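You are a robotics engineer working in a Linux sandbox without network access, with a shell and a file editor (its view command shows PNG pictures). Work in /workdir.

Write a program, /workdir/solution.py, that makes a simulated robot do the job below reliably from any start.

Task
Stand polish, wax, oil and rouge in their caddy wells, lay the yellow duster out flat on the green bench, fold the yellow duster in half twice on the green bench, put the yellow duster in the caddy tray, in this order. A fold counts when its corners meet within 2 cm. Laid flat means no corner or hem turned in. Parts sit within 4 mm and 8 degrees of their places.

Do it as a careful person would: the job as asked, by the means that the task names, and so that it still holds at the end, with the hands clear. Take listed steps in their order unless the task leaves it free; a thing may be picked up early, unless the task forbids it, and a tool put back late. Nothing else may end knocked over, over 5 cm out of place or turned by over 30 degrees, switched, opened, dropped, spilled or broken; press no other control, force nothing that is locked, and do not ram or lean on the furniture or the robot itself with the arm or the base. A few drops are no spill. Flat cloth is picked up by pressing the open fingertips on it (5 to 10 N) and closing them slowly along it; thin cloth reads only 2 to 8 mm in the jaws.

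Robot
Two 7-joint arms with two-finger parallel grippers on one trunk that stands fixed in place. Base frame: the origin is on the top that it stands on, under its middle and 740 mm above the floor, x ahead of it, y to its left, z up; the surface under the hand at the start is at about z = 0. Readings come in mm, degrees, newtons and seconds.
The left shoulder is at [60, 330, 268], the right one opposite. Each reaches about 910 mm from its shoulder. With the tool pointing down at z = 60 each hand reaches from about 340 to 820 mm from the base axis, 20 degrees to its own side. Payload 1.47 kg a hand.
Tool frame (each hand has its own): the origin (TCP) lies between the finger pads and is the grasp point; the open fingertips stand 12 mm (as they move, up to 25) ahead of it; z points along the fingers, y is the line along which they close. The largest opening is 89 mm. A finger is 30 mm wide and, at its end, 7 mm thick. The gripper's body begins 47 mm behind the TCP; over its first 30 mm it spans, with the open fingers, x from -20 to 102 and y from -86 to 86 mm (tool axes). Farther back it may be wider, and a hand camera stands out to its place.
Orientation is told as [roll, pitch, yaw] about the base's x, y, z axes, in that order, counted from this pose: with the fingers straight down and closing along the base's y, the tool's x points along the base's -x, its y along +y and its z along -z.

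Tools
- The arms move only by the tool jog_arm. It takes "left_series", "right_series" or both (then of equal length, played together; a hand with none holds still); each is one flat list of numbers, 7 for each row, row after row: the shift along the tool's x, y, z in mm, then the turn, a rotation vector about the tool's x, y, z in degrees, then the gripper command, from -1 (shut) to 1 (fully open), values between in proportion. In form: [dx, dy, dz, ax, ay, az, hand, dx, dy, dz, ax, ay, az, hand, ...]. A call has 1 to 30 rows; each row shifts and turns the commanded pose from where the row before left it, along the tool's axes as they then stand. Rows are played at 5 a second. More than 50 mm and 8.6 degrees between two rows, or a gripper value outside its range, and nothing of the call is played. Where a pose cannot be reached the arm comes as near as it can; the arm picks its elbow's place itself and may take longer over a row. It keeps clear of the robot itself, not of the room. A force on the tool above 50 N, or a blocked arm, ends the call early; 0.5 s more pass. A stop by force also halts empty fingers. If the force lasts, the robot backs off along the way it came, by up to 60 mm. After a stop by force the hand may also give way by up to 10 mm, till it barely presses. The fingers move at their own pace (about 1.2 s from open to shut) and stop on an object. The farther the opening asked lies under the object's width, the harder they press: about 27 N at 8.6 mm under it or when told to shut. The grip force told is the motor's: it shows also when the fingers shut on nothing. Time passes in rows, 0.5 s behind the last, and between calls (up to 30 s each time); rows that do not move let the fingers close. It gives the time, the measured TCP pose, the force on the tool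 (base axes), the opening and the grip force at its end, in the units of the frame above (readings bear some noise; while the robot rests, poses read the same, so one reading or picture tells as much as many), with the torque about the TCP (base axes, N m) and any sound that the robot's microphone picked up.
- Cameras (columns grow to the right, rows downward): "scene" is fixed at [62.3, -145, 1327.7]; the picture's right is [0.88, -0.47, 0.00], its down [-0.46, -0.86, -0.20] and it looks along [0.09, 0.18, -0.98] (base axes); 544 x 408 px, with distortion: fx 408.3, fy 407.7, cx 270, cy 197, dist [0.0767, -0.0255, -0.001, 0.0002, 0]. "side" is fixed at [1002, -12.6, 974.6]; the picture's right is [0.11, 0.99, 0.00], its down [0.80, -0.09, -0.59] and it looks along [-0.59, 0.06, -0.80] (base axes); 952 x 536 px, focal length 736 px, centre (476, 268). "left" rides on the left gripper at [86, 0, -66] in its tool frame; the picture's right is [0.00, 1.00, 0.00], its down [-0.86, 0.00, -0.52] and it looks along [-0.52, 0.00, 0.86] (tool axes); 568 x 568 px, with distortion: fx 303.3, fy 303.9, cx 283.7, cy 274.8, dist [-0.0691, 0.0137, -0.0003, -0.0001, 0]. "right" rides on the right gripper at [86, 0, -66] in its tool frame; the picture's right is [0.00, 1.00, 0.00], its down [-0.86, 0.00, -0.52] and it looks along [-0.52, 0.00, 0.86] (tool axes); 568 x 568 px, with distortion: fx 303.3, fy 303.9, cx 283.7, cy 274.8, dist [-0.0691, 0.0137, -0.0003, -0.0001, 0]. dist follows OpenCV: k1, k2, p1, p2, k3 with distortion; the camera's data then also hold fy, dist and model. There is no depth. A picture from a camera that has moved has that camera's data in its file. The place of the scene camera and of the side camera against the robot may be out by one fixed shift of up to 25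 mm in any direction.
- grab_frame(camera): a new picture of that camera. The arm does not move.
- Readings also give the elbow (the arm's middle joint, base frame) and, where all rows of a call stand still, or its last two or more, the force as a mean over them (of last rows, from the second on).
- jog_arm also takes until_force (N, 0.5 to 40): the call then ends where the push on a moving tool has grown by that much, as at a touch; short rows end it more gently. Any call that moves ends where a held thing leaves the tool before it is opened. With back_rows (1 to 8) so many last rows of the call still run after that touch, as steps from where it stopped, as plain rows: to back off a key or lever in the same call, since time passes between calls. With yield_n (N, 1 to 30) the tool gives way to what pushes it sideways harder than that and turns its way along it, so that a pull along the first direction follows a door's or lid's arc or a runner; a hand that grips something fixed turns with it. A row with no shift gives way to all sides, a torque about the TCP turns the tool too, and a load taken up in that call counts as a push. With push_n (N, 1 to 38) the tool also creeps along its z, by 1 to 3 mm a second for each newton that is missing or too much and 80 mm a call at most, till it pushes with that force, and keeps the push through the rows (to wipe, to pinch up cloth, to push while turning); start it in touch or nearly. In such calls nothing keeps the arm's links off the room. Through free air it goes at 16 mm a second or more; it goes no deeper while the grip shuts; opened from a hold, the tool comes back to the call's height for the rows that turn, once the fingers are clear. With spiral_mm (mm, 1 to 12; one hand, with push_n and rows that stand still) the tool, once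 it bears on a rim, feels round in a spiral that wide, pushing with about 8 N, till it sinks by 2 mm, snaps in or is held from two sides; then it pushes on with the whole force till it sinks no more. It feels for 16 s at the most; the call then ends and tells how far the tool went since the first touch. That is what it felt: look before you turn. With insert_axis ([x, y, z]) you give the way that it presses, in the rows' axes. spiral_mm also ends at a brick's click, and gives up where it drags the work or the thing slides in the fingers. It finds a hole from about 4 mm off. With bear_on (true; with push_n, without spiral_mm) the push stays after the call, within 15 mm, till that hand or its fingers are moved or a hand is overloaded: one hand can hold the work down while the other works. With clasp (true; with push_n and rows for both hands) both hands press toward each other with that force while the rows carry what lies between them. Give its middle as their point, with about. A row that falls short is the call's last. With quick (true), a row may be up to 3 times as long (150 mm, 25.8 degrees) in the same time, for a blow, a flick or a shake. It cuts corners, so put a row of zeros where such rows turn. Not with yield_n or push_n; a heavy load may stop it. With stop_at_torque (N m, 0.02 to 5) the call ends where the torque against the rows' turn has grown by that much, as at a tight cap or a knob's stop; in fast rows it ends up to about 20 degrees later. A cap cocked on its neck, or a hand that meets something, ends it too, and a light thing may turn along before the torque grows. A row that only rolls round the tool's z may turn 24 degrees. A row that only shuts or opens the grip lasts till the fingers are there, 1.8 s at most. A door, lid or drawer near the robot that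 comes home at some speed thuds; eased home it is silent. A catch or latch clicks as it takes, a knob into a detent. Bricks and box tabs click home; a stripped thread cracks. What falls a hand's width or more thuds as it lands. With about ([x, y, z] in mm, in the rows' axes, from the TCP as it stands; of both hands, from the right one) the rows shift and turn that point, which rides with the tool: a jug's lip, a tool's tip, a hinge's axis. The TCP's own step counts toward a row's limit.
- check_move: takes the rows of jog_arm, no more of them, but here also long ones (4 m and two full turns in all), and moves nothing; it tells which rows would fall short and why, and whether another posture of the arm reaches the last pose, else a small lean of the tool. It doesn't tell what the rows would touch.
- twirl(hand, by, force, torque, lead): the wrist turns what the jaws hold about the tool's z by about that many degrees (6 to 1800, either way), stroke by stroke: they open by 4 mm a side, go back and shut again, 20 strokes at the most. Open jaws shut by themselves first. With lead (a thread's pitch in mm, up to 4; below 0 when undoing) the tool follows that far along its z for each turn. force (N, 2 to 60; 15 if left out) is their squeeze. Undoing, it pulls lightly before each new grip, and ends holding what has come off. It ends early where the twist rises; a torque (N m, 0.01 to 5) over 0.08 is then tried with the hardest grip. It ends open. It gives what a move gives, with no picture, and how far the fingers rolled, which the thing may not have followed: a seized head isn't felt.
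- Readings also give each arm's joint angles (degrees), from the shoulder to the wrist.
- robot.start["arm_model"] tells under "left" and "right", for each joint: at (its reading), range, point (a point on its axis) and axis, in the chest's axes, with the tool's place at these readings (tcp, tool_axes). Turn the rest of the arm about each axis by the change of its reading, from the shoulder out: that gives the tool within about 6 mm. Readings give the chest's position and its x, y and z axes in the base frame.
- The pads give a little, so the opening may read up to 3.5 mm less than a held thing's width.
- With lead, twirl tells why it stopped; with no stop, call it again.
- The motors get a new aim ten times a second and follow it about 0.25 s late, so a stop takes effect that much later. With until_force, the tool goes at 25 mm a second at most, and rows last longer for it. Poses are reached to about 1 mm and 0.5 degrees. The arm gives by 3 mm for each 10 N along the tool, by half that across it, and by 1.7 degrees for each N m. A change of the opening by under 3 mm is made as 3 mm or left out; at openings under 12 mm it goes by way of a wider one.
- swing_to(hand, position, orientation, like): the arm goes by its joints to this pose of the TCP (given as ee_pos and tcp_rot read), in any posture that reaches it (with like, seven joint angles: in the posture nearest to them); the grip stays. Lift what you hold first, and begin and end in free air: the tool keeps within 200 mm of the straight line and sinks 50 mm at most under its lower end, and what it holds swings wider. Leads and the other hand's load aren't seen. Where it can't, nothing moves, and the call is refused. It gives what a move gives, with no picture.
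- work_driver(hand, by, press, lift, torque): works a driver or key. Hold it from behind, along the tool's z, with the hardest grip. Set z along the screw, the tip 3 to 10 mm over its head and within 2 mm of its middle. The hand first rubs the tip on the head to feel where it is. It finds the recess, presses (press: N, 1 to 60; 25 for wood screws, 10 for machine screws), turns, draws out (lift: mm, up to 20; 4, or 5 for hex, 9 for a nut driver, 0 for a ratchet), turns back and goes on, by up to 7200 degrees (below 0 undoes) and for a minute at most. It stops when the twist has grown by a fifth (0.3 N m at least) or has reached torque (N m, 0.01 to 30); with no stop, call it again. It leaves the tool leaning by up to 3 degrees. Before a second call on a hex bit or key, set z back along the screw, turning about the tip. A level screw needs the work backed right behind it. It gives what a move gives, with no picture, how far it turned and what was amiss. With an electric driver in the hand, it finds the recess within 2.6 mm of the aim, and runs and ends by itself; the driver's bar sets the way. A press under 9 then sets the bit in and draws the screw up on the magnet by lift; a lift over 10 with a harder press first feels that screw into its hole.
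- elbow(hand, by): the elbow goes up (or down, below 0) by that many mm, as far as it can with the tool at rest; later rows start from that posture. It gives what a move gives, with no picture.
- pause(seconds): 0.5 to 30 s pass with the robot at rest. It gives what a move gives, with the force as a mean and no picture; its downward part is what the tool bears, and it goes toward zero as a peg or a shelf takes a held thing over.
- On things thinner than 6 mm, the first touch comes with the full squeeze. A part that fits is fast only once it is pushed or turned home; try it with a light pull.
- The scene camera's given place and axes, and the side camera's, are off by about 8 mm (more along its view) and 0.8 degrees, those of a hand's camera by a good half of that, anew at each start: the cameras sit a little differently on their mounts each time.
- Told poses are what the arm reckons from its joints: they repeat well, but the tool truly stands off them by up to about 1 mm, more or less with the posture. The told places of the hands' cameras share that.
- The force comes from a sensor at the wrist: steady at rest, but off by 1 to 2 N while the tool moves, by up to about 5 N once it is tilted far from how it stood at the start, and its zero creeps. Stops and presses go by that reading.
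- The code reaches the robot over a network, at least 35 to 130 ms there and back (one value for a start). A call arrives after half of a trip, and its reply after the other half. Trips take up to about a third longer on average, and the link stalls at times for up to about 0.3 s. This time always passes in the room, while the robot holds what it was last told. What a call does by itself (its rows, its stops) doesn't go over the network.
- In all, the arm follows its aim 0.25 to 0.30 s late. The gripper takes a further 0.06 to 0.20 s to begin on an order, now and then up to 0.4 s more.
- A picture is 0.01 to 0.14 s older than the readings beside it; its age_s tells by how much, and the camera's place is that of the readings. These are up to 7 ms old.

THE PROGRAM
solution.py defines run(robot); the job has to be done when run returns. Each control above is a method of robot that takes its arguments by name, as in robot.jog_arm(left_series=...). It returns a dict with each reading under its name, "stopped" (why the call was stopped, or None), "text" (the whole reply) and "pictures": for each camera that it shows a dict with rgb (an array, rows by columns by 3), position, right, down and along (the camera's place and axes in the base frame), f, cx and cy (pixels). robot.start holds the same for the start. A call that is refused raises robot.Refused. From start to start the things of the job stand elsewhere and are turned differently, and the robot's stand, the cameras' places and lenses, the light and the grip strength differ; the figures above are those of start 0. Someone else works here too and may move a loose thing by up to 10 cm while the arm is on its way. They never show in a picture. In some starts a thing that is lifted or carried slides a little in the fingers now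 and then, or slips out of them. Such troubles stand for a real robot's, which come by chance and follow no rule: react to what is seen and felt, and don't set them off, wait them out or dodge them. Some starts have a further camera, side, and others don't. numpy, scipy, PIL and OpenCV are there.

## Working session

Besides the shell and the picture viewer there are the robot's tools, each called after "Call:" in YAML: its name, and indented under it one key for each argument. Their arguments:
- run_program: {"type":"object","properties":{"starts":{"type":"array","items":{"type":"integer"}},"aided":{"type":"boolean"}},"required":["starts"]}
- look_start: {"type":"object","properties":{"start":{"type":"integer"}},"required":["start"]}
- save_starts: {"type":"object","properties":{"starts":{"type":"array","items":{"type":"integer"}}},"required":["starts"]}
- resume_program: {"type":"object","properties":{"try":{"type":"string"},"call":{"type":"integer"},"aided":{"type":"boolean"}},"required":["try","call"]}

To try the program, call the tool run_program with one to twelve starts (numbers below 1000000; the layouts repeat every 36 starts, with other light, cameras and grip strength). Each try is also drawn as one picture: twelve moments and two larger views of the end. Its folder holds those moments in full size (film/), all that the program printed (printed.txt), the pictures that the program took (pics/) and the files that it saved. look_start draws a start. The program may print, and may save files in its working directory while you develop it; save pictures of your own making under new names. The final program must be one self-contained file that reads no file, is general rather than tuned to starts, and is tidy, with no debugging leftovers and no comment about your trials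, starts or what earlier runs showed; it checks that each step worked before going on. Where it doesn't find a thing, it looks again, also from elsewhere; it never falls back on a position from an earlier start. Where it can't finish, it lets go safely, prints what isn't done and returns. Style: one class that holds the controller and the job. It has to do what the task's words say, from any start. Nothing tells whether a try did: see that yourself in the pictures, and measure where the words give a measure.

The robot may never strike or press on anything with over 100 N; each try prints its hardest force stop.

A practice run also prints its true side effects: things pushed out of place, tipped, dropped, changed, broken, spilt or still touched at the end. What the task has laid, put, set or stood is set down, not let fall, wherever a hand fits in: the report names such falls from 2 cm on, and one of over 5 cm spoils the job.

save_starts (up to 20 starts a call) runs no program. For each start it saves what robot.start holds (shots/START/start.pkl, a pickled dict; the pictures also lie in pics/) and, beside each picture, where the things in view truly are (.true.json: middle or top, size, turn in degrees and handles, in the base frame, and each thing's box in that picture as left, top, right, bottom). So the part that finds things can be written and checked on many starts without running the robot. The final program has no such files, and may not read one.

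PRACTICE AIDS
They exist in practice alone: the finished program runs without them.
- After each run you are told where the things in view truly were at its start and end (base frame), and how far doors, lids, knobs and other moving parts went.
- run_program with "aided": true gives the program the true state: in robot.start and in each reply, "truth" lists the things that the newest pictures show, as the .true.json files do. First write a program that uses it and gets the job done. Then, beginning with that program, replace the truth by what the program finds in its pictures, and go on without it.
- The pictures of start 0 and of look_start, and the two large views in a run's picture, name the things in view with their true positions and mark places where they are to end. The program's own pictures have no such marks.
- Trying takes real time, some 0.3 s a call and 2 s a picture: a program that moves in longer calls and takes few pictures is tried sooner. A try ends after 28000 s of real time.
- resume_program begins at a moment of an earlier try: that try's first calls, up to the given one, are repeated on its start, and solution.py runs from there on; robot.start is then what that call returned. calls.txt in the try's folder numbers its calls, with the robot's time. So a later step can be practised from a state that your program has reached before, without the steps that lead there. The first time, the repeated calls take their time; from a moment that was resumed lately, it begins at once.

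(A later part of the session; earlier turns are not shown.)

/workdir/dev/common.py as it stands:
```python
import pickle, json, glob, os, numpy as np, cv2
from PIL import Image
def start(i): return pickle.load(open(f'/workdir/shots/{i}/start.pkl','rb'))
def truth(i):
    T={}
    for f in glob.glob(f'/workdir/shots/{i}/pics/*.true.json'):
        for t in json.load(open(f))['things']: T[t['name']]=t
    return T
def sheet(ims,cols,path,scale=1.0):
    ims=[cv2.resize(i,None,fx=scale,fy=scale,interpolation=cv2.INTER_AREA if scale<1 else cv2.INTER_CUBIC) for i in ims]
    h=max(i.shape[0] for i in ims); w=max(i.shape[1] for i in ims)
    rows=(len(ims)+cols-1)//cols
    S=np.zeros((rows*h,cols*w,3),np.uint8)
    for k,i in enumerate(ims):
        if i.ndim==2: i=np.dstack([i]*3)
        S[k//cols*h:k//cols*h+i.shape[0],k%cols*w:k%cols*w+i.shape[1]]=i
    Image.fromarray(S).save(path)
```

View /workdir/viz/scene_a.png

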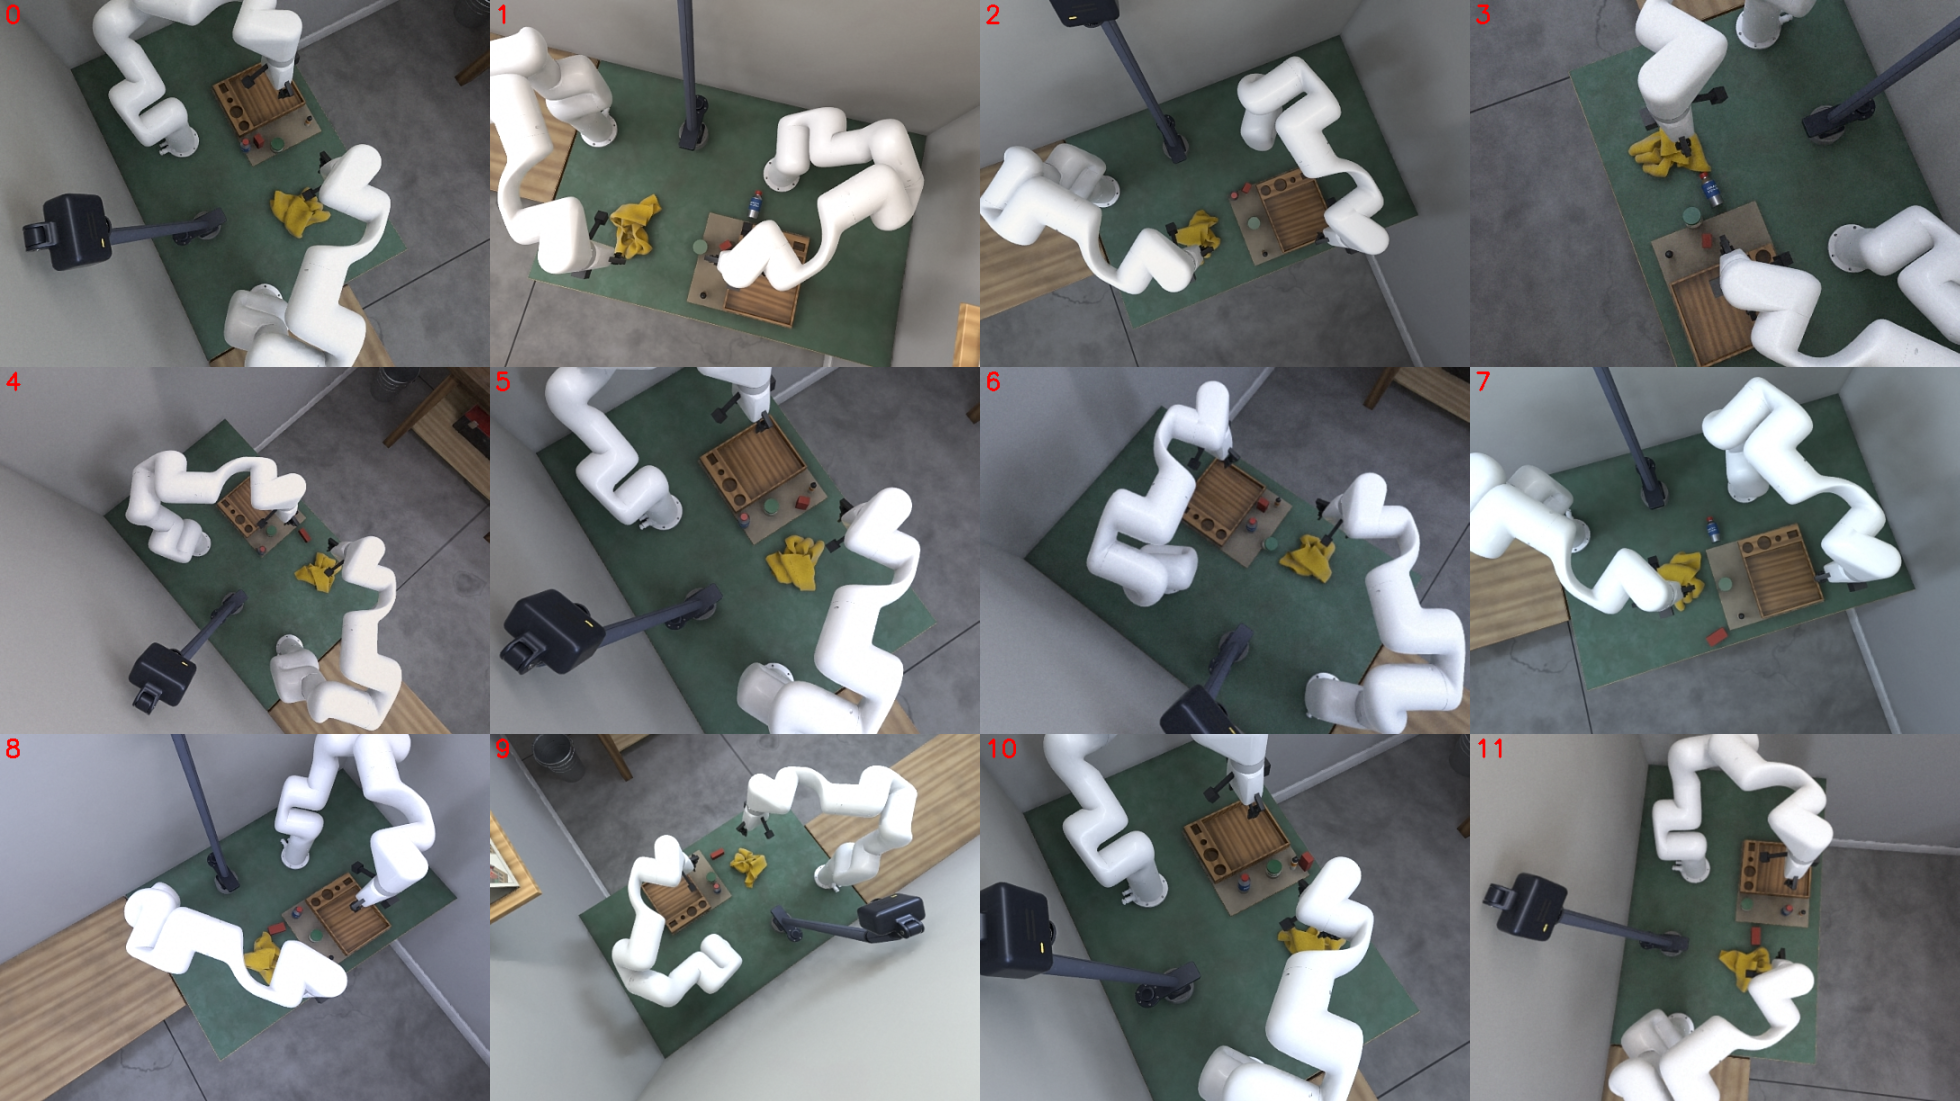

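```bash
cd /workdir/dev; cat > a.py <<'E'
from common import *
for i in range(36):
    d=start(i);T=truth(i)
    def f(n):
        t=T.get(n)
        if t is None: return 'NONE'
        c=t['centre']; return '%4d %4d %2d y%4d t%2d'%(c[0],c[1],c[2],t['yaw'],t['tilt'])
    extra=set(T)-{'brass polish bottle','caddy tray','green bench','oak polishing caddy','polishing board','red rouge bar','small oil bottle','wax tin','yellow duster'}
    print('%2d'%i,'S' if 'side' in d['pictures'] else '-','P',f('brass polish bottle'),'|W',f('wax tin'),'|O',f('small oil bottle'),'|R',f('red rouge bar'),'|C',T['oak polishing caddy']['centre'][:2],T['oak polishing caddy']['yaw'],'|D',T['yellow duster']['centre'][:2],T['green bench']['top'][:2],extra or '')
E
python3 a.py; python3 -c "
from common import *
for i in range(0,36,3):
    p=start(i)['pictures']
    for c in ['left','right','scene','side']:
        if c in p: print(i,c,p[c]['rgb'].shape,p[c]['f'],p[c]['cx'],p[c]['cy'],p[c].get('dist'),p[c].get('model'),p[c]['position'])
print(truth(1))
"
```

```text
 0 S P  258  191 57 y  72 t 0 |W  365  142 34 y -80 t 0 |O  512  170 53 y  90 t 0 |R  310  186 44 y  95 t 0 |C [400.0, 351.0] 90.0 |D [315.0, -111.0] [200.0, 195.0] 
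 1 S P  189  266 19 y -92 t90 |W  370  122 34 y -56 t 0 |O  512  170 53 y  90 t 0 |R  347  201 44 y 137 t 0 |C [400.0, 351.0] 90.0 |D [358.0, -112.0] [200.0, 195.0] 
 2 S P  265  141 57 y-102 t 0 |W  391  175 34 y 163 t 0 |O  512  170 53 y  90 t 0 |R  255  199 44 y -48 t 0 |C [400.0, 351.0] 90.0 |D [359.0, -45.0] [200.0, 195.0] 
 3 S P  352   49 19 y   4 t90 |W  424  106 31 y  97 t17 |O  512  170 53 y  90 t 0 |R  411  173 44 y  69 t 0 |C [400.0, 351.0] 90.0 |D [410.0, -100.0] [200.0, 195.0] 
 4 S P  266   94 57 y  83 t 0 |W  366  134 34 y-148 t 0 |O  512  120 53 y  90 t 0 |R  479   12 18 y -76 t90 |C [400.0, 301.0] 90.0 |D [411.0, -175.0] [200.0, 145.0] 
 5 S P  262  148 57 y -36 t 0 |W  363  139 34 y -15 t 0 |O  512  120 53 y  90 t 0 |R  456   94 44 y -45 t 0 |C [400.0, 301.0] 90.0 |D [333.0, -62.0] [200.0, 145.0] 
 6 S P  381  195 57 y -48 t 0 |W  366  106 31 y -33 t18 |O  512  170 53 y  90 t 0 |R  472  208 44 y  90 t 0 |C [400.0, 351.0] 90.0 |D [413.0, -51.0] [200.0, 195.0] 
 7 S P  188  167 19 y  90 t90 |W  393  150 34 y -91 t 0 |O  512  170 53 y  90 t 0 |R  557   70 12 y  16 t90 |C [400.0, 351.0] 90.0 |D [321.0, -2.0] [200.0, 195.0] 
 8 S P  288  170 57 y  90 t 0 |W  409  178 34 y 162 t 0 |O  512  170 53 y  90 t 0 |R  294   67 12 y -16 t90 |C [400.0, 351.0] 90.0 |D [372.0, -47.0] [200.0, 195.0] 
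 9 S P  312  166 57 y   8 t 0 |W  378  155 34 y -71 t 0 |O  512  170 53 y  90 t 0 |R  471   59 18 y  -5 t90 |C [400.0, 351.0] 90.0 |D [329.0, -42.0] [200.0, 195.0] 
10 S P  333  182 57 y-152 t 0 |W  446  186 34 y 157 t 0 |O  512  170 53 y  90 t 0 |R  549  156 44 y  97 t 0 |C [400.0, 351.0] 90.0 |D [425.0, -92.0] [200.0, 195.0] 
11 S P  450  175 57 y  58 t 0 |W  289  186 34 y  74 t 0 |O  512  170 53 y  90 t 0 |R  337   64 12 y-177 t90 |C [400.0, 351.0] 90.0 |D [321.0, -68.0] [200.0, 195.0] 
12 S P  299  186 57 y-139 t 0 |W  377  106 31 y-169 t18 |O  512  170 53 y  90 t 0 |R  483  124 44 y-130 t 0 |C [400.0, 351.0] 90.0 |D [376.0, -21.0] [200.0, 195.0] 
13 S P  366  156 57 y-159 t 0 |W  533  103 30 y-108 t16 |O  512  170 53 y  90 t 0 |R  438  134 44 y -45 t 0 |C [400.0, 351.0] 90.0 |D [378.0, -71.0] [200.0, 195.0] 
14 S P  358  101 57 y -39 t 0 |W  450  146 34 y-169 t 0 |O  512  120 53 y  90 t 0 |R  497   13 12 y 159 t90 |C [400.0, 301.0] 90.0 |D [313.0, -73.0] [200.0, 145.0] 
15 S P  285  143 57 y  84 t 0 |W  384  145 34 y  14 t 0 |O  512  170 53 y  90 t 0 |R  447  135 44 y  71 t 0 |C [400.0, 351.0] 90.0 |D [334.0, -107.0] [200.0, 195.0] 
16 S P  262  147 57 y  60 t 0 |W  377  197 34 y -95 t 0 |O  512  170 53 y  90 t 0 |R  487   70 12 y-166 t90 |C [400.0, 351.0] 90.0 |D [396.0, -53.0] [200.0, 195.0] 
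17 S P  288  170 57 y  90 t 0 |W  373  146 34 y  99 t 0 |O  512  170 53 y  90 t 0 |R  466  167 44 y -31 t 0 |C [400.0, 351.0] 90.0 |D [314.0, -42.0] [200.0, 195.0] 
18 S P  271  161 57 y 117 t 0 |W  370  170 34 y  90 t 0 |O  512  170 53 y  90 t 0 |R  469  142 44 y  96 t 0 |C [400.0, 351.0] 90.0 |D [319.0, -44.0] [200.0, 195.0] 
19 S P  336   57 19 y 178 t90 |W  358  195 34 y -66 t 0 |O  512  170 53 y  90 t 0 |R  518  129 44 y  90 t 0 |C [400.0, 351.0] 90.0 |D [366.0, -34.0] [200.0, 195.0] 
20 S P  258  132 57 y -79 t 0 |W  353  151 34 y  81 t 0 |O  512  170 53 y  90 t 0 |R  482   57 18 y   0 t90 |C [400.0, 351.0] 90.0 |D [360.0, -9.0] [200.0, 195.0] 
21 S P  258  174 57 y-136 t 0 |W  354  173 34 y 117 t 0 |O  512  170 53 y  90 t 0 |R  500  122 44 y 157 t 0 |C [400.0, 351.0] 90.0 |D [329.0, -67.0] [200.0, 195.0] 
22 S P  269   93 57 y -72 t 0 |W  341  138 34 y -32 t 0 |O  512  120 53 y  90 t 0 |R  413  143 44 y-114 t 0 |C [400.0, 301.0] 90.0 |D [302.0, -84.0] [200.0, 145.0] 
23 S P  256  150 57 y 175 t 0 |W  368  127 34 y -49 t 0 |O  512  170 53 y  90 t 0 |R  448  170 44 y  90 t 0 |C [400.0, 351.0] 90.0 |D [350.0, -22.0] [200.0, 195.0] 
24 S P  308  195 57 y -31 t 0 |W  270  127 34 y -74 t 0 |O  512  170 53 y  90 t 0 |R  375  187 44 y-133 t 0 |C [400.0, 351.0] 90.0 |D [395.0, -42.0] [200.0, 195.0] 
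25 S P  373  194 57 y -50 t 0 |W  358  124 34 y-169 t 0 |O  512  170 53 y  90 t 0 |R  434  185 44 y-103 t 0 |C [400.0, 351.0] 90.0 |D [422.0, -89.0] [200.0, 195.0] 
26 S P  264  149 57 y 107 t 0 |W  366  136 34 y 170 t 0 |O  512  170 53 y  90 t 0 |R  478   67 18 y  68 t90 |C [400.0, 351.0] 90.0 |D [387.0, -64.0] [200.0, 195.0] 
27 S P  300  132 57 y -97 t 0 |W  360  143 34 y  88 t 0 |O  512  170 53 y  90 t 0 |R  471  202 44 y -93 t 0 |C [400.0, 351.0] 90.0 |D [421.0, -42.0] [200.0, 195.0] 
28 S P  274  159 57 y -55 t 0 |W  379  123 34 y  67 t 0 |O  512  170 53 y  90 t 0 |R  534  214 44 y 178 t 0 |C [400.0, 351.0] 90.0 |D [391.0, -6.0] [200.0, 195.0] 
29 S P  303   55 19 y   2 t90 |W  437  110 32 y -99 t23 |O  512  170 53 y  90 t 0 |R  467  174 44 y 175 t 0 |C [400.0, 351.0] 90.0 |D [355.0, -49.0] [200.0, 195.0] 
30 S P  223   52 19 y 155 t90 |W  328  144 34 y -65 t 0 |O  512  170 53 y  90 t 0 |R  448  123 44 y 104 t 0 |C [400.0, 351.0] 90.0 |D [381.0, -42.0] [200.0, 195.0] 
31 S P  275  177 57 y 131 t 0 |W  365  139 34 y -98 t 0 |O  512  170 53 y  90 t 0 |R  434  140 44 y -88 t 0 |C [400.0, 351.0] 90.0 |D [343.0, -26.0] [200.0, 195.0] 
32 S P  295  128 57 y-159 t 0 |W  375  137 34 y-155 t 0 |O  512  170 53 y  90 t 0 |R  298  200 44 y-149 t 0 |C [400.0, 351.0] 90.0 |D [329.0, -66.0] [200.0, 195.0] 
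33 S P  270  150 57 y-146 t 0 |W  380  183 34 y  17 t 0 |O  512  170 53 y  90 t 0 |R  513   70 12 y-161 t90 |C [400.0, 351.0] 90.0 |D [292.0, -76.0] [200.0, 195.0] 
34 S P  205   54 19 y 176 t90 |W  370  170 34 y  90 t 0 |O  512  170 53 y  90 t 0 |R  540   60 18 y 179 t90 |C [400.0, 351.0] 90.0 |D [419.0, -53.0] [200.0, 195.0] 
35 S P  273  127 57 y-153 t 0 |W  544  104 30 y 119 t16 |O  512  170 53 y  90 t 0 |R  374   64 12 y 159 t90 |C [400.0, 351.0] 90.0 |D [376.0, -112.0] [200.0, 195.0] 
0 left (568, 568, 3) 303.3 283.7 274.8 [-0.0691  0.0137 -0.0003 -0.0001  0.    ] radial [300.1 254.  400. ]
0 right (568, 568, 3) 303.3 283.7 274.8 [-0.0691  0.0137 -0.0003 -0.0001  0.    ] radial [294.2 -94.7 396.4]
0 scene (408, 544, 3) 408.3 270.0 197.0 [ 0.0767 -0.0255 -0.001   0.0002  0.    ] radial [  62.3 -145.  1327.7]
0 side (536, 952, 3) 736.3 476.0 268.0 None None [1002.   -12.6  974.6]
3 left (568, 568, 3) 303.3 283.7 274.8 [-0.0691  0.0137 -0.0003 -0.0001  0.    ] radial [294.2 264.  359.8]
3 right (568, 568, 3) 303.3 283.7 274.8 [-0.0691  0.0137 -0.0003 -0.0001  0.    ] radial [299.9 -67.8 427.1]
3 scene (408, 544, 3) 558.3 270.0 197.0 [ 0.0767 -0.0255 -0.001   0.0002  0.    ] radial [ 402.7  187.5 1338.6]
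3 side (536, 952, 3) 720.5 476.0 268.0 None None [1013.   373.1  960.1]
6 left (568, 568, 3) 303.3 283.7 274.8 [-0.0691  0.0137 -0.0003 -0.0001  0.    ] radial [323.7 377.1 400.6]
6 right (568, 568, 3) 303.3 283.7 274.8 [-0.0691  0.0137 -0.0003 -0.0001  0.    ] radial [376.1 -32.2 343. ]
6 scene (408, 544, 3) 419.4 270.0 197.0 [ 0.0767 -0.0255 -0.001   0.0002  0.    ] radial [ -21.3   26.2 1337.5]
6 side (536, 952, 3) 736.3 476.0 268.0 None None [1117.3   88.7  818. ]
9 left (568, 568, 3) 303.3 283.7 274.8 [-0.0691  0.0137 -0.0003 -0.0001  0.    ] radial [288.1 271.6 372.1]
9 right (568, 568, 3) 303.3 283.7 274.8 [-0.0691  0.0137 -0.0003 -0.0001  0.    ] radial [295.8 -83.  366.2]
9 scene (408, 544, 3) 312.3 270.0 197.0 [ 0.0767 -0.0255 -0.001   0.0002  0.    ] radial [ -34.4  301.9 1357.9]
9 side (536, 952, 3) 556.4 476.0 268.0 None None [ 941.9 -397.4  832.3]
12 left (568, 568, 3) 303.3 283.7 274.8 [-0.0691  0.0137 -0.0003 -0.0001  0.    ] radial [385.9 425.3 355.4]
12 right (568, 568, 3) 303.3 283.7 274.8 [-0.0691  0.0137 -0.0003 -0.0001  0.    ] radial [406.2  -6.3 346.6]
12 scene (408, 544, 3) 391.8 270.0 197.0 [ 0.0767 -0.0255 -0.001   0.0002  0.    ] radial [ 223.5 -139.8 1300.4]
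12 side (536, 952, 3) 736.3 476.0 268.0 None None [ 900.7  260.7 1061.9]
15 left (568, 568, 3) 303.3 283.7 274.8 [-0.0691  0.0137 -0.0003 -0.0001  0.    ] radial [316.6 226.5 327.5]
15 right (568, 568, 3) 303.3 283.7 274.8 [-0.0691  0.0137 -0.0003 -0.0001  0.    ] radial [300.6 -58.8 377.1]
15 scene (408, 544, 3) 394.6 270.0 197.0 [ 0.0767 -0.0255 -0.001   0.0002  0.    ] radial [ -44.8    5.5 1345.8]
15 side (536, 952, 3) 736.3 476.0 268.0 None None [1081.5   54.9 1393.3]
18 left (568, 568, 3) 303.3 283.7 274.8 [-0.0691  0.0137 -0.0003 -0.0001  0.    ] radial [293.1 265.1 376.1]
18 right (568, 568, 3) 303.3 283.7 274.8 [-0.0691  0.0137 -0.0003 -0.0001  0.    ] radial [ 285.1 -123.9  419.5]
18 scene (408, 544, 3) 493.3 270.0 197.0 [ 0.0767 -0.0255 -0.001   0.0002  0.    ] radial [ 596.8   77.  1277.4]
18 side (536, 952, 3) 736.3 476.0 268.0 None None [1096.9  532.4 1341.4]
21 left (568, 568, 3) 303.3 283.7 274.8 [-0.0691  0.0137 -0.0003 -0.0001  0.    ] radial [252.2 195.1 420.3]
21 right (568, 568, 3) 303.3 283.7 274.8 [-0.0691  0.0137 -0.0003 -0.0001  0.    ] radial [ 292.3 -100.   374.1]
21 scene (408, 544, 3) 447.7 270.0 197.0 [ 0.0767 -0.0255 -0.001   0.0002  0.    ] radial [ -75.3   65.9 1351.4]
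21 side (536, 952, 3) 736.3 476.0 268.0 None None [1244.6 -259.  1153.2]
24 left (568, 568, 3) 303.3 283.7 274.8 [-0.0691  0.0137 -0.0003 -0.0001  0.    ] radial [277.3 285.9 381.9]
24 right (568, 568, 3) 303.3 283.7 274.8 [-0.0691  0.0137 -0.0003 -0.0001  0.    ] radial [375.3  25.3 393.1]
24 scene (408, 544, 3) 516.1 270.0 197.0 [ 0.0767 -0.0255 -0.001   0.0002  0.    ] radial [ -60.4  221.  1341.4]
24 side (536, 952, 3) 718.4 476.0 268.0 None None [969.5 351.5 987. ]
27 left (568, 568, 3) 303.3 283.7 274.8 [-0.0691  0.0137 -0.0003 -0.0001  0.    ] radial [309.9 355.8 384.8]
27 right (568, 568, 3) 303.3 283.7 274.8 [-0.0691  0.0137 -0.0003 -0.0001  0.    ] radial [374.7 -30.4 359. ]
27 scene (408, 544, 3) 427.3 270.0 197.0 [ 0.0767 -0.0255 -0.001   0.0002  0.    ] radial [  53.9   10.3 1335.7]
27 side (536, 952, 3) 697.2 476.0 268.0 None None [969.7 462.9 956. ]
30 left (568, 568, 3) 303.3 283.7 274.8 [-0.0691  0.0137 -0.0003 -0.0001  0.    ] radial [335.3 461.3 335.2]
30 right (568, 568, 3) 303.3 283.7 274.8 [-0.0691  0.0137 -0.0003 -0.0001  0.    ] radial [301.8 -48.2 376.8]
30 scene (408, 544, 3) 461.5 270.0 197.0 [ 0.0767 -0.0255 -0.001   0.0002  0.    ] radial [ 342.6  197.9 1331.5]
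30 side (536, 952, 3) 673.4 476.0 268.0 None None [1093.9 -208.3  724.7]
33 left (568, 568, 3) 303.3 283.7 274.8 [-0.0691  0.0137 -0.0003 -0.0001  0.    ] radial [314.2 231.6 402.5]
33 right (568, 568, 3) 303.3 283.7 274.8 [-0.0691  0.0137 -0.0003 -0.0001  0.    ] radial [409.8 -86.4 396.5]
33 scene (408, 544, 3) 356.9 270.0 197.0 [ 0.0767 -0.0255 -0.001   0.0002  0.    ] radial [ -41.9   28.7 1350.3]
33 side (536, 952, 3) 604.9 476.0 268.0 None None [ 327.6 -792.2  823.1]
{'small oil bottle': {'name': 'small oil bottle', 'centre': [512.0, 170.0, 53.0], 'size': [20.0, 20.0, 88.0], 'yaw': 90.0, 'tilt': 0, 'foot_top_z': [9.0, 97.0], 'box': [211, 266, 236, 315]}, 'brass polish bottle': {'name': 'brass polish bottle', 'centre': [189.0, 266.0, 19.0], 'size': [38.0, 38.0, 95.0], 'yaw': -92.0, 'tilt': 90, 'foot_top_z': [-7.0, 45.0], 'box': [284, -30, 330, 4]}, 'wax tin': {'name': 'wax tin', 'centre': [370.0, 122.0, 34.0], 'size': [48.0, 48.0, 50.0], 'yaw': -56.0, 'tilt': 0, 'foot_top_z': [9.0, 59.0], 'box': [128, 135, 194, 195]}, 'red rouge bar': {'name': 'red rouge bar', 'centre': [347.0, 201.0, 44.0], 'size': [36.0, 24.0, 70.0], 'yaw': 137.0, 'tilt': 0, 'foot_top_z': [9.0, 79.0], 'box': [209, 114, 261, 169]}, 'yellow duster': {'name': 'yellow duster', 'centre': [358.0, -112.0, 20.0], 'corners': [[484.0, -137.0, 1.0], [412.0, -34.0, 17.0], [234.0, -83.0, 5.0], [340.0, -196.0, 28.0]], 'top_z': 67.0, 'own_corners': [[397.0, -68.0, 1.0], [484.0, -137.0, 1.0], [281.0, -73.0, 38.0], [268.0, -52.0, 1.0]], 'lies_open': 0.22, 'box': [-20, 58, 55, 253]}, 'green bench': {'name': 'green bench', 'top': [200.0, 195.0, 0.0], 'size': [1190.0, 790.0], 'yaw': -90.0}, 'caddy tray': {'name': 'caddy tray', 'top': [429.0, 351.0, 14.0], 'size': [210.0, 212.0], 'yaw': 90.0}, 'polishing board': {'name':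 'polishing board', 'centre': [400.0, 295.0, 5.0], 'size': [350.0, 300.0, 9.0], 'yaw': 90.0, 'tilt': 0, 'foot_top_z': [0.0, 9.0], 'box': [142, 22, 532, 295]}, 'oak polishing caddy': {'name': 'oak polishing caddy', 'centre': [400.0, 351.0, 25.0], 'size': [224.0, 284.0, 32.0], 'yaw': 90.0, 'tilt': 0, 'foot_top_z': [9.0, 41.0], 'box': [276, 22, 547, 304]}}
```

```bash
cd /workdir/dev; python3 -c "
from common import *
ims=[]
for i in range(36):
    p=start(i)['pictures']
    if 'side' in p:
        im=p['side']['rgb'].copy(); cv2.putText(im,str(i),(5,35),0,1.2,(255,0,0),2); ims.append(im)
sheet(ims[1:10],3,'../viz/side_a.png',0.66)
ims=[]
for i in [1,3,4,7,8,9]:
    p=start(i)['pictures']
    for c in ['left','right']:
        im=p[c]['rgb'][:380].copy(); cv2.putText(im,str(i),(5,35),0,1.2,(255,0,0),2); ims.append(im)
sheet(ims,4,'../viz/hand_a.png',0.88)
"
```

```text
(no output)
```

View /workdir/viz/side_a.png

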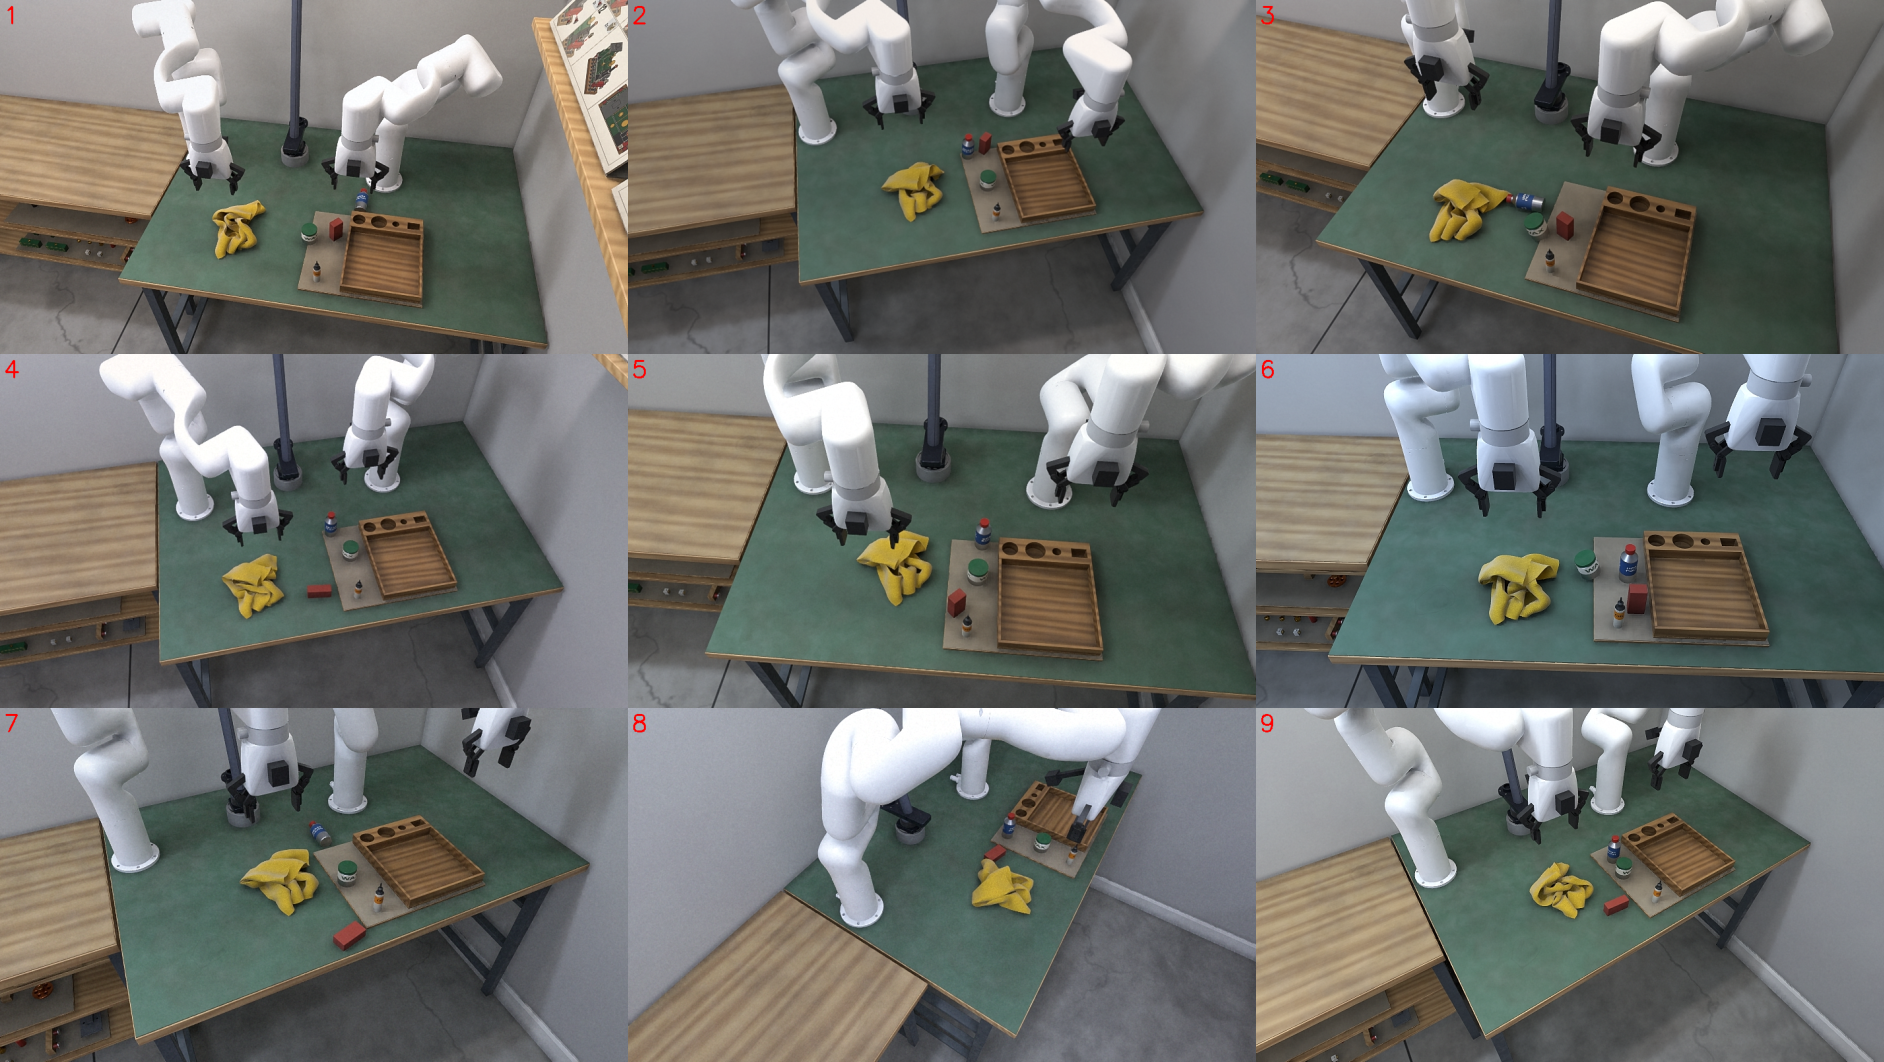

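View /workdir/viz/hand_a.png

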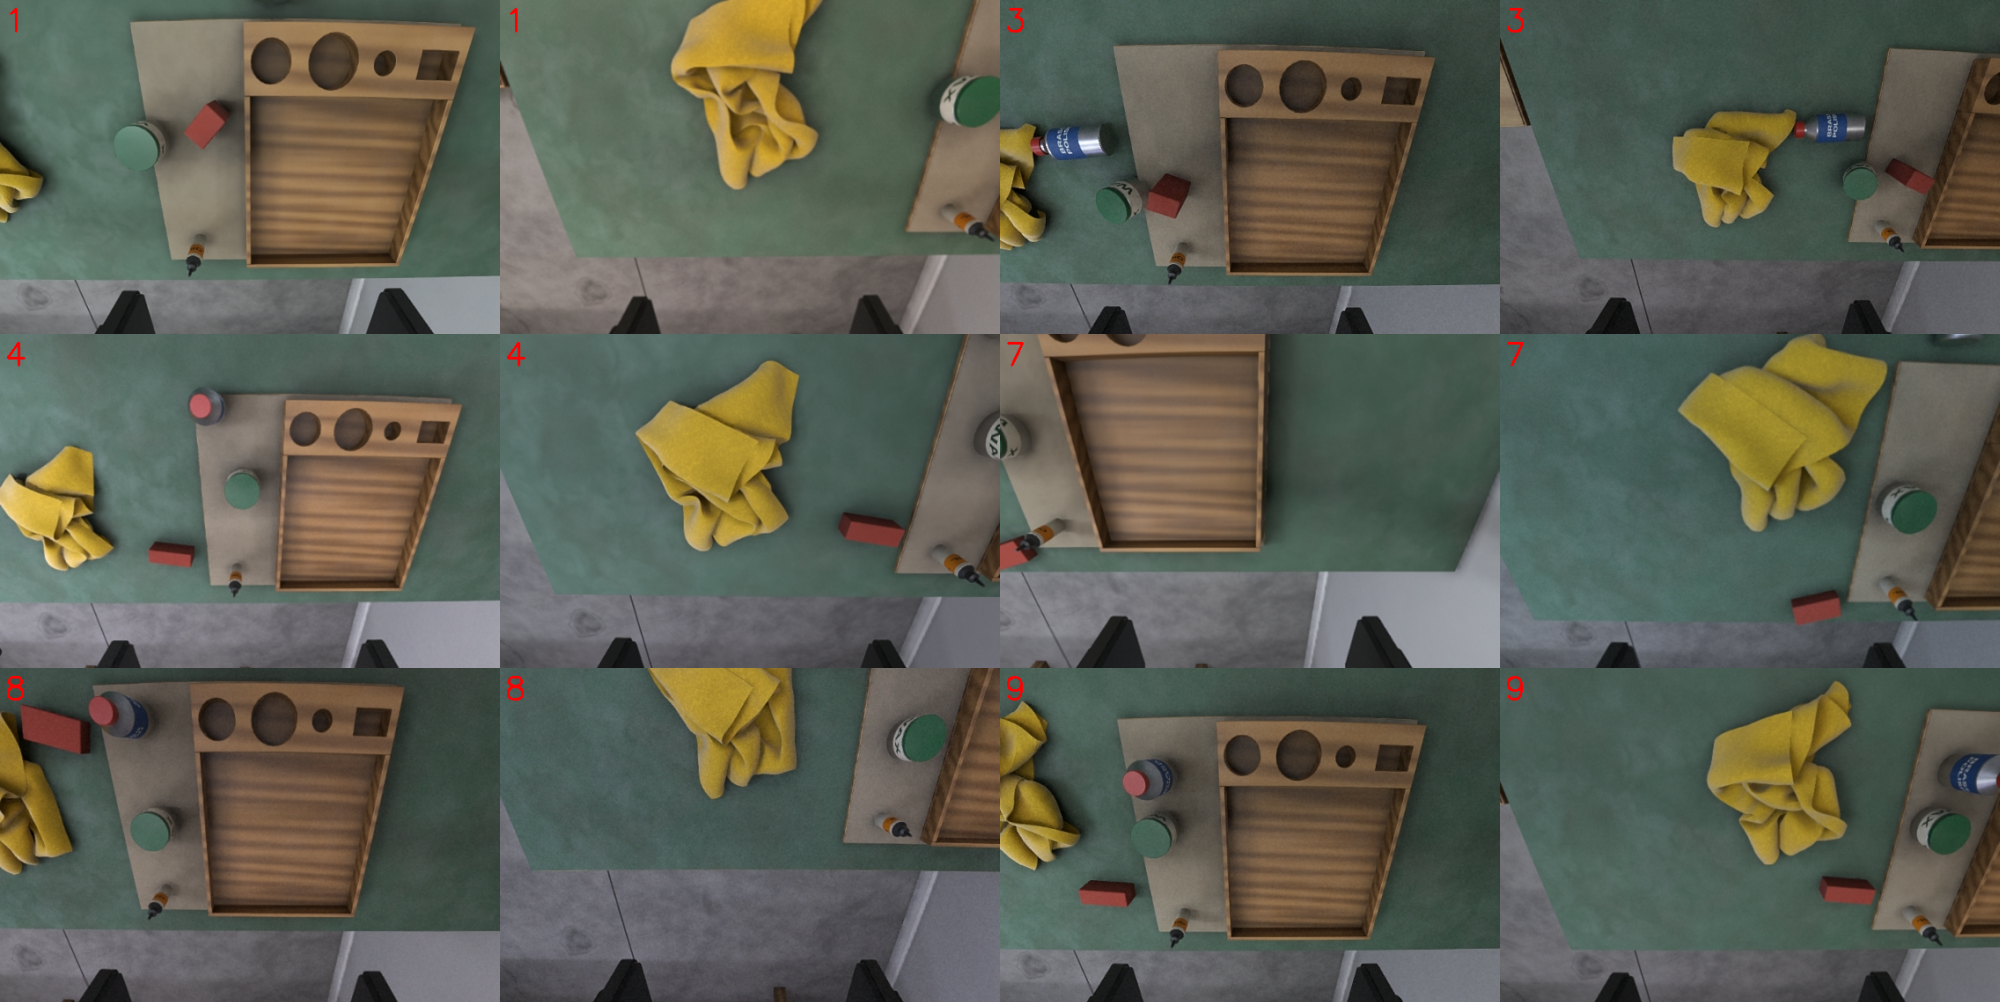

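```bash
cd /workdir; cat > solution.py <<'E'
import numpy as np, time, pickle
def run(robot):
    print(robot.start.keys())
    print(robot.start.get('truth'))
    t=time.time()
    r=robot.jog_arm(left_series=[0,0,10,0,0,0,1]*3)
    print(time.time()-t, r.keys(), list(r['pictures'])); print(r['text'])
    t=time.time()
    r=robot.jog_arm(right_series=[0,0,40,0,0,0,1]*6)
    print(time.time()-t, r.keys(), list(r['pictures'])); print(r['text'])
    t=time.time()
    r=robot.grab_frame(camera='right')
    print(time.time()-t, r.keys(), list(r['pictures'])); print(r['text']); print(r.get('truth'))
    r=robot.check_move(right_series=[0,-600,0,0,0,0,1])
    print(r)
    r=robot.pause(seconds=1); print(r['text'])
    r=robot.jog_arm(left_series=[0,0,20,0,0,0,0]*20,until_force=5); print(r['text'])
    r=robot.jog_arm(left_series=[0,0,0,0,0,0,0]*3); print(r['text'])
    r=robot.jog_arm(left_series=[0,0,-20,0,0,0,0]*5); print(r['text'])
    print([m for m in dir(robot) if not m.startswith('_')])
E
cd dev; python3 -c "
from common import *
ims=[]
for i,c,b in [(3,'left',(0,40,300,340)),(3,'right',(180,40,480,340)),(0,'right',(130,0,430,300)),(8,'left',(0,0,300,300)),(9,'right',(200,0,500,300)),(1,'left',(230,0,530,300))]:
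    im=start(i)['pictures'][c]['rgb'][b[1]:b[3],b[0]:b[2]]; ims.append(im)
sheet(ims,3,'../viz/z.png',2.2)
"
```

```text
(no output)
```

View /workdir/viz/z.png

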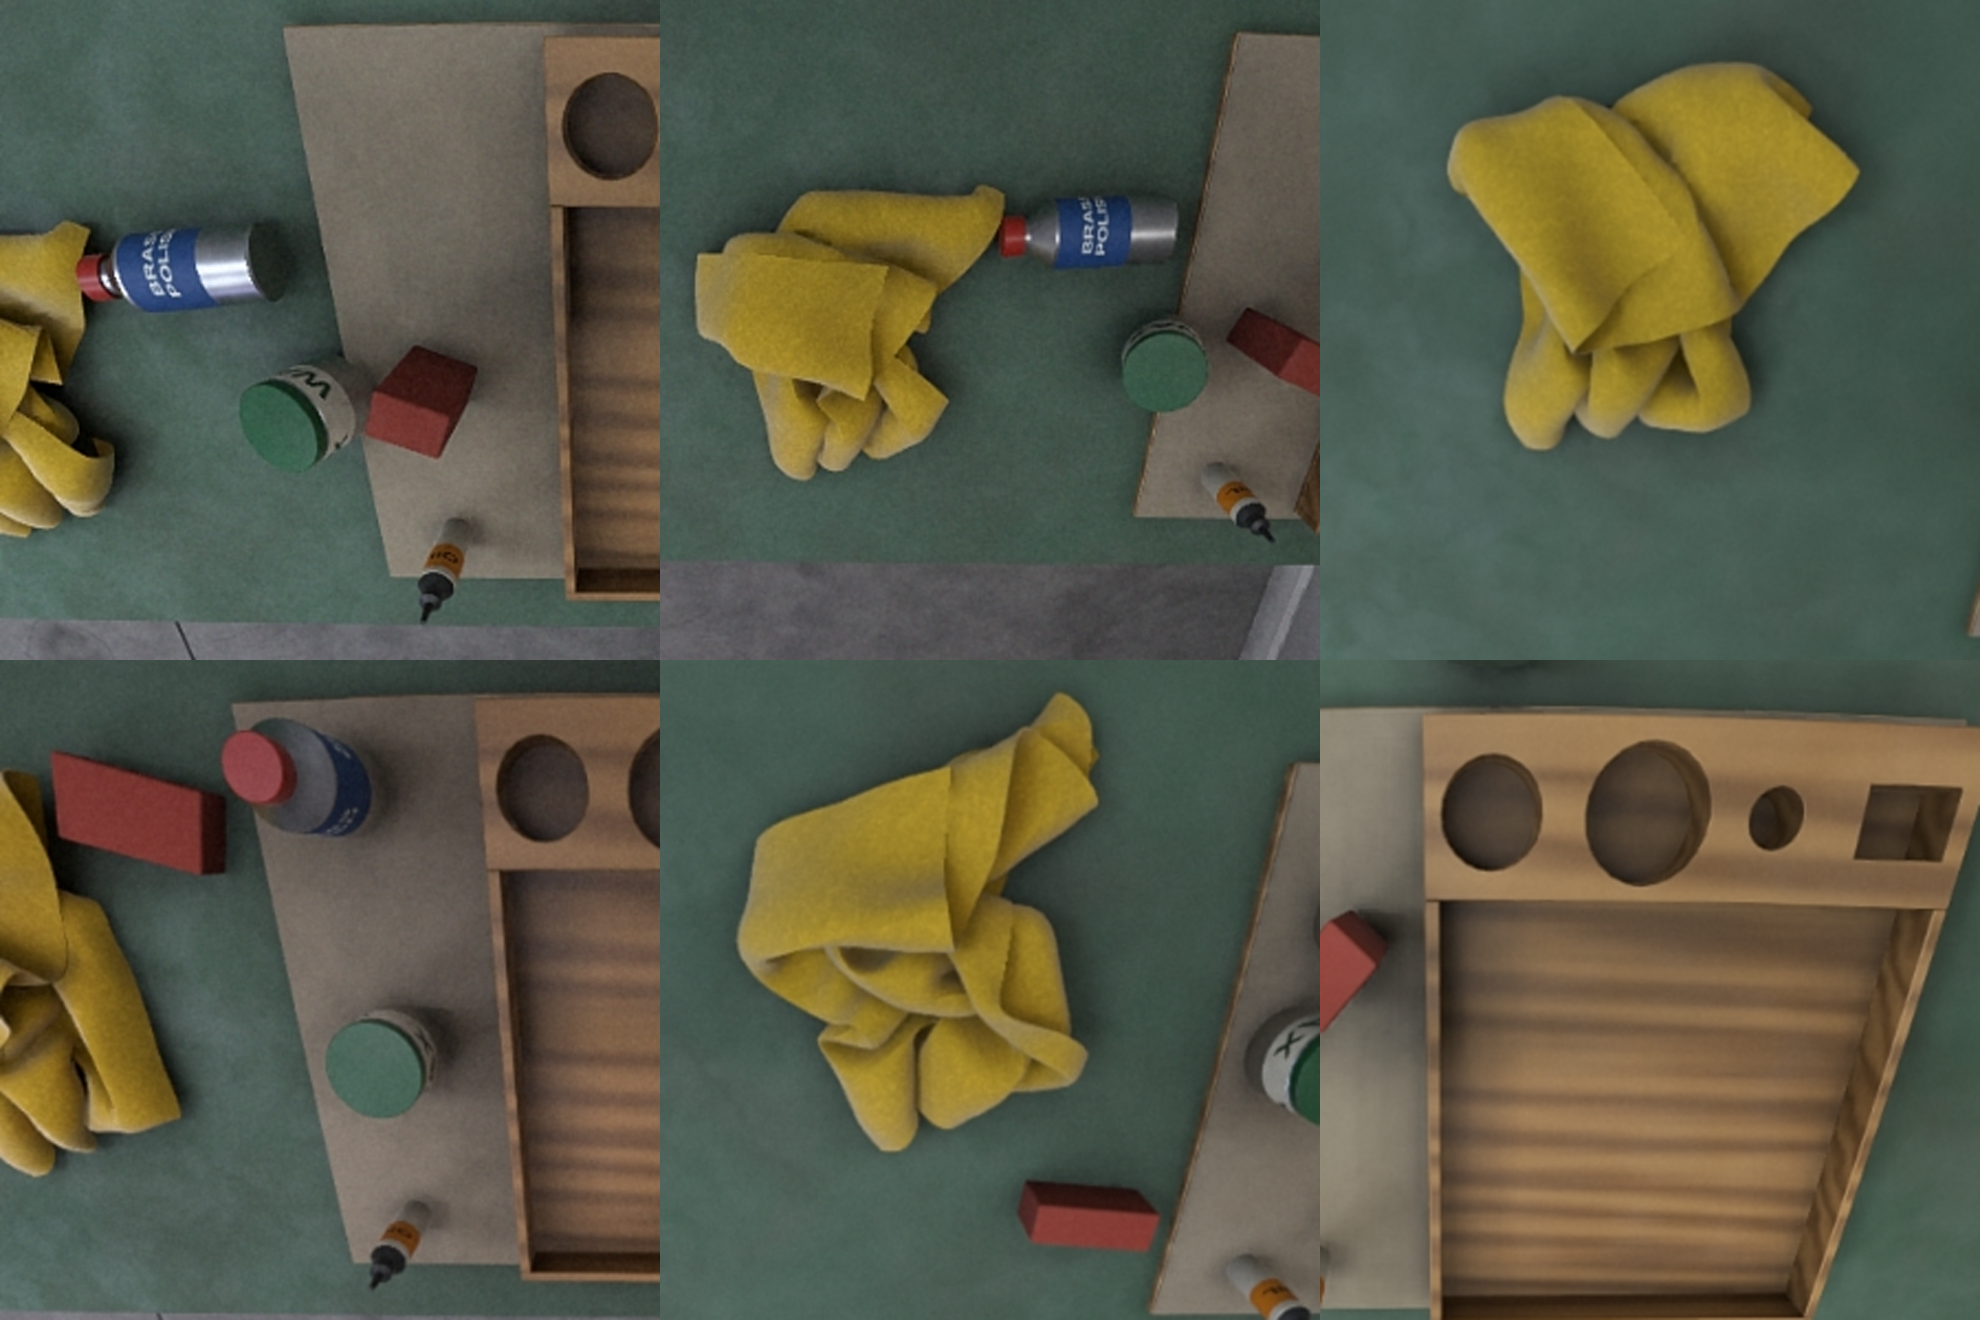

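Call:
run_program:
  starts: [0]
  aided: true

```text
start 0: the program ran to its end; ended at 19 s after 8 calls; force stops 0; side effects: none; picture: runs/003_start0/film.png
truly, at the start (base frame, mm): small oil bottle middle [512.0, 170.0, 53.0], turned 90.0 degrees; brass polish bottle middle [258.0, 191.0, 57.0], turned 72.0 degrees; wax tin middle [365.0, 142.0, 34.0], turned -80.0 degrees; red rouge bar middle [310.0, 186.0, 44.0], turned 95.0 degrees; yellow duster middle [315.0, -111.0, 21.0], its own corners [[371.0, -63.0, 1.0], [417.0, -174.0, 5.0], [308.0, -81.0, 41.0], [298.0, -28.0, 12.0]], 22% lying open; green bench top [200.0, 195.0, 0.0], turned -90.0 degrees; caddy tray top [429.0, 351.0, 14.0], turned 90.0 degrees; oak polishing caddy middle [400.0, 351.0, 25.0], turned 90.0 degrees; polishing board middle [400.0, 295.0, 5.0], turned 90.0 degrees
truly, at the end (base frame, mm): small oil bottle middle [512.0, 170.0, 53.0], turned 90.0 degrees; brass polish bottle middle [258.0, 191.0, 57.0], turned 72.0 degrees; wax tin middle [365.0, 142.0, 34.0], turned -80.0 degrees; red rouge bar middle [310.0, 186.0, 44.0], turned 95.0 degrees; yellow duster middle [315.0, -111.0, 21.0], its own corners [[371.0, -63.0, 1.0], [417.0, -174.0, 5.0], [308.0, -81.0, 41.0], [298.0, -28.0, 12.0]], 22% lying open; green bench top [200.0, 195.0, 0.0], turned -90.0 degrees; caddy tray top [429.0, 351.0, 14.0], turned 90.0 degrees; polishing board middle [400.0, 295.0, 5.0], turned 90.0 degrees; oak polishing caddy middle [400.0, 351.0, 25.0], turned 90.0 degrees
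, [0.0, 0.0, 1.0]]
t: 16.3
left_ee_pos: [386.1, 254.4, 37.4]
left_tcp_rot: [0.2, 0.0, 0.0]
left_wrist_force: [-0.2, 0.2, 1.3]
left_wrist_torque: [0.02, 0.04, 0.0]
left_opening: 44.4
left_finger_force: 0.8
left_joint angles: [97.7, -36.4, -91.9, 151.9, -58.8, 44.2, -124.8]
left_elbow: [136.0, 496.1, 502.9]
right_ee_pos: [380.6, -93.8, 89.3]
right_tcp_rot: [0.0, 0.0, 0.0]
right_wrist_force: [-0.2, -0.1, 0.0]
right_wrist_torque: [0.01, -0.05, 0.01]
right_opening: 88.7
right_finger_force: 0.2
right_joint angles: [47.1, 0.0, -10.7, 142.6, 0.0, 37.4, -143.6]
right_elbow: [101.9, -299.1, 561.0]
left joints allow a turn about the tool's z of: [60.0, -340.0]
chest position: [-0.1, -0.0, 268.1]
chest axes: [[1.0, 0.0, 0.0], [0.0, 1.0, 0.0], [0.0, 0.0, 1.0]]
stopped in row 14 (left hand): the force on the tool changed by as much as was asked; the commanded pose now lies on the row's line, as far along as the tool got
t: 17.5
left_ee_pos: [386.1, 254.5, 37.5]
left_tcp_rot: [0.1, 0.0, 0.0]
left_wrist_force: [0.1, 0.5, 0.9]
left_mean force: [-0.01, 0.35, 1.09]
left_wrist_torque: [-0.02, 0.05, -0.01]
left_opening: 44.4
left_finger_force: 0.4
left_joint angles: [97.6, -36.4, -91.9, 151.9, -58.8, 44.1, -124.9]
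left_elbow: [134.9, 497.0, 503.2]
right_ee_pos: [380.6, -93.8, 89.4]
right_tcp_rot: [0.0, 0.0, 0.0]
right_wrist_force: [0.0, 0.1, 0.0]
right_mean force: [-0.06, -0.07, -0.07]
right_wrist_torque: [-0.01, -0.01, 0.01]
right_opening: 88.7
right_finger_force: 0.0
right_joint angles: [47.1, 0.0, -10.7, 142.6, 0.0, 37.4, -143.6]
right_elbow: [101.9, -299.1, 561.0]
left joints allow a turn about the tool's z of: [60.0, -340.0]
chest position: [-0.1, -0.0, 268.1]
chest axes: [[1.0, 0.0, 0.0], [0.0, 1.0, 0.0], [0.0, 0.0, 1.0]]
t: 19.1
left_ee_pos: [386.1, 254.4, 138.0]
left_tcp_rot: [0.0, -0.2, 0.0]
left_wrist_force: [0.1, 0.2, -0.2]
left_wrist_torque: [-0.03, 0.02, 0.0]
left_opening: 44.0
left_finger_force: 0.0
left_joint angles: [81.4, -44.8, -65.3, 148.6, -46.0, 63.0, -130.6]
left_elbow: [78.9, 526.1, 491.1]
right_ee_pos: [380.6, -93.8, 89.3]
right_tcp_rot: [0.0, 0.0, 0.0]
right_wrist_force: [-0.1, -0.2, -0.2]
right_wrist_torque: [0.02, -0.03, 0.01]
right_opening: 88.7
right_finger_force: 0.1
right_joint angles: [47.1, 0.0, -10.7, 142.6, 0.0, 37.5, -143.6]
right_elbow: [101.9, -299.1, 561.0]
left joints allow a turn about the tool's z of: [60.0, -340.0]
chest position: [-0.1, -0.0, 268.1]
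chest axes: [[1.0, 0.0, 0.0], [0.0, 1.0, 0.0], [0.0, 0.0, 1.0]]
['Refused', 'start']
```

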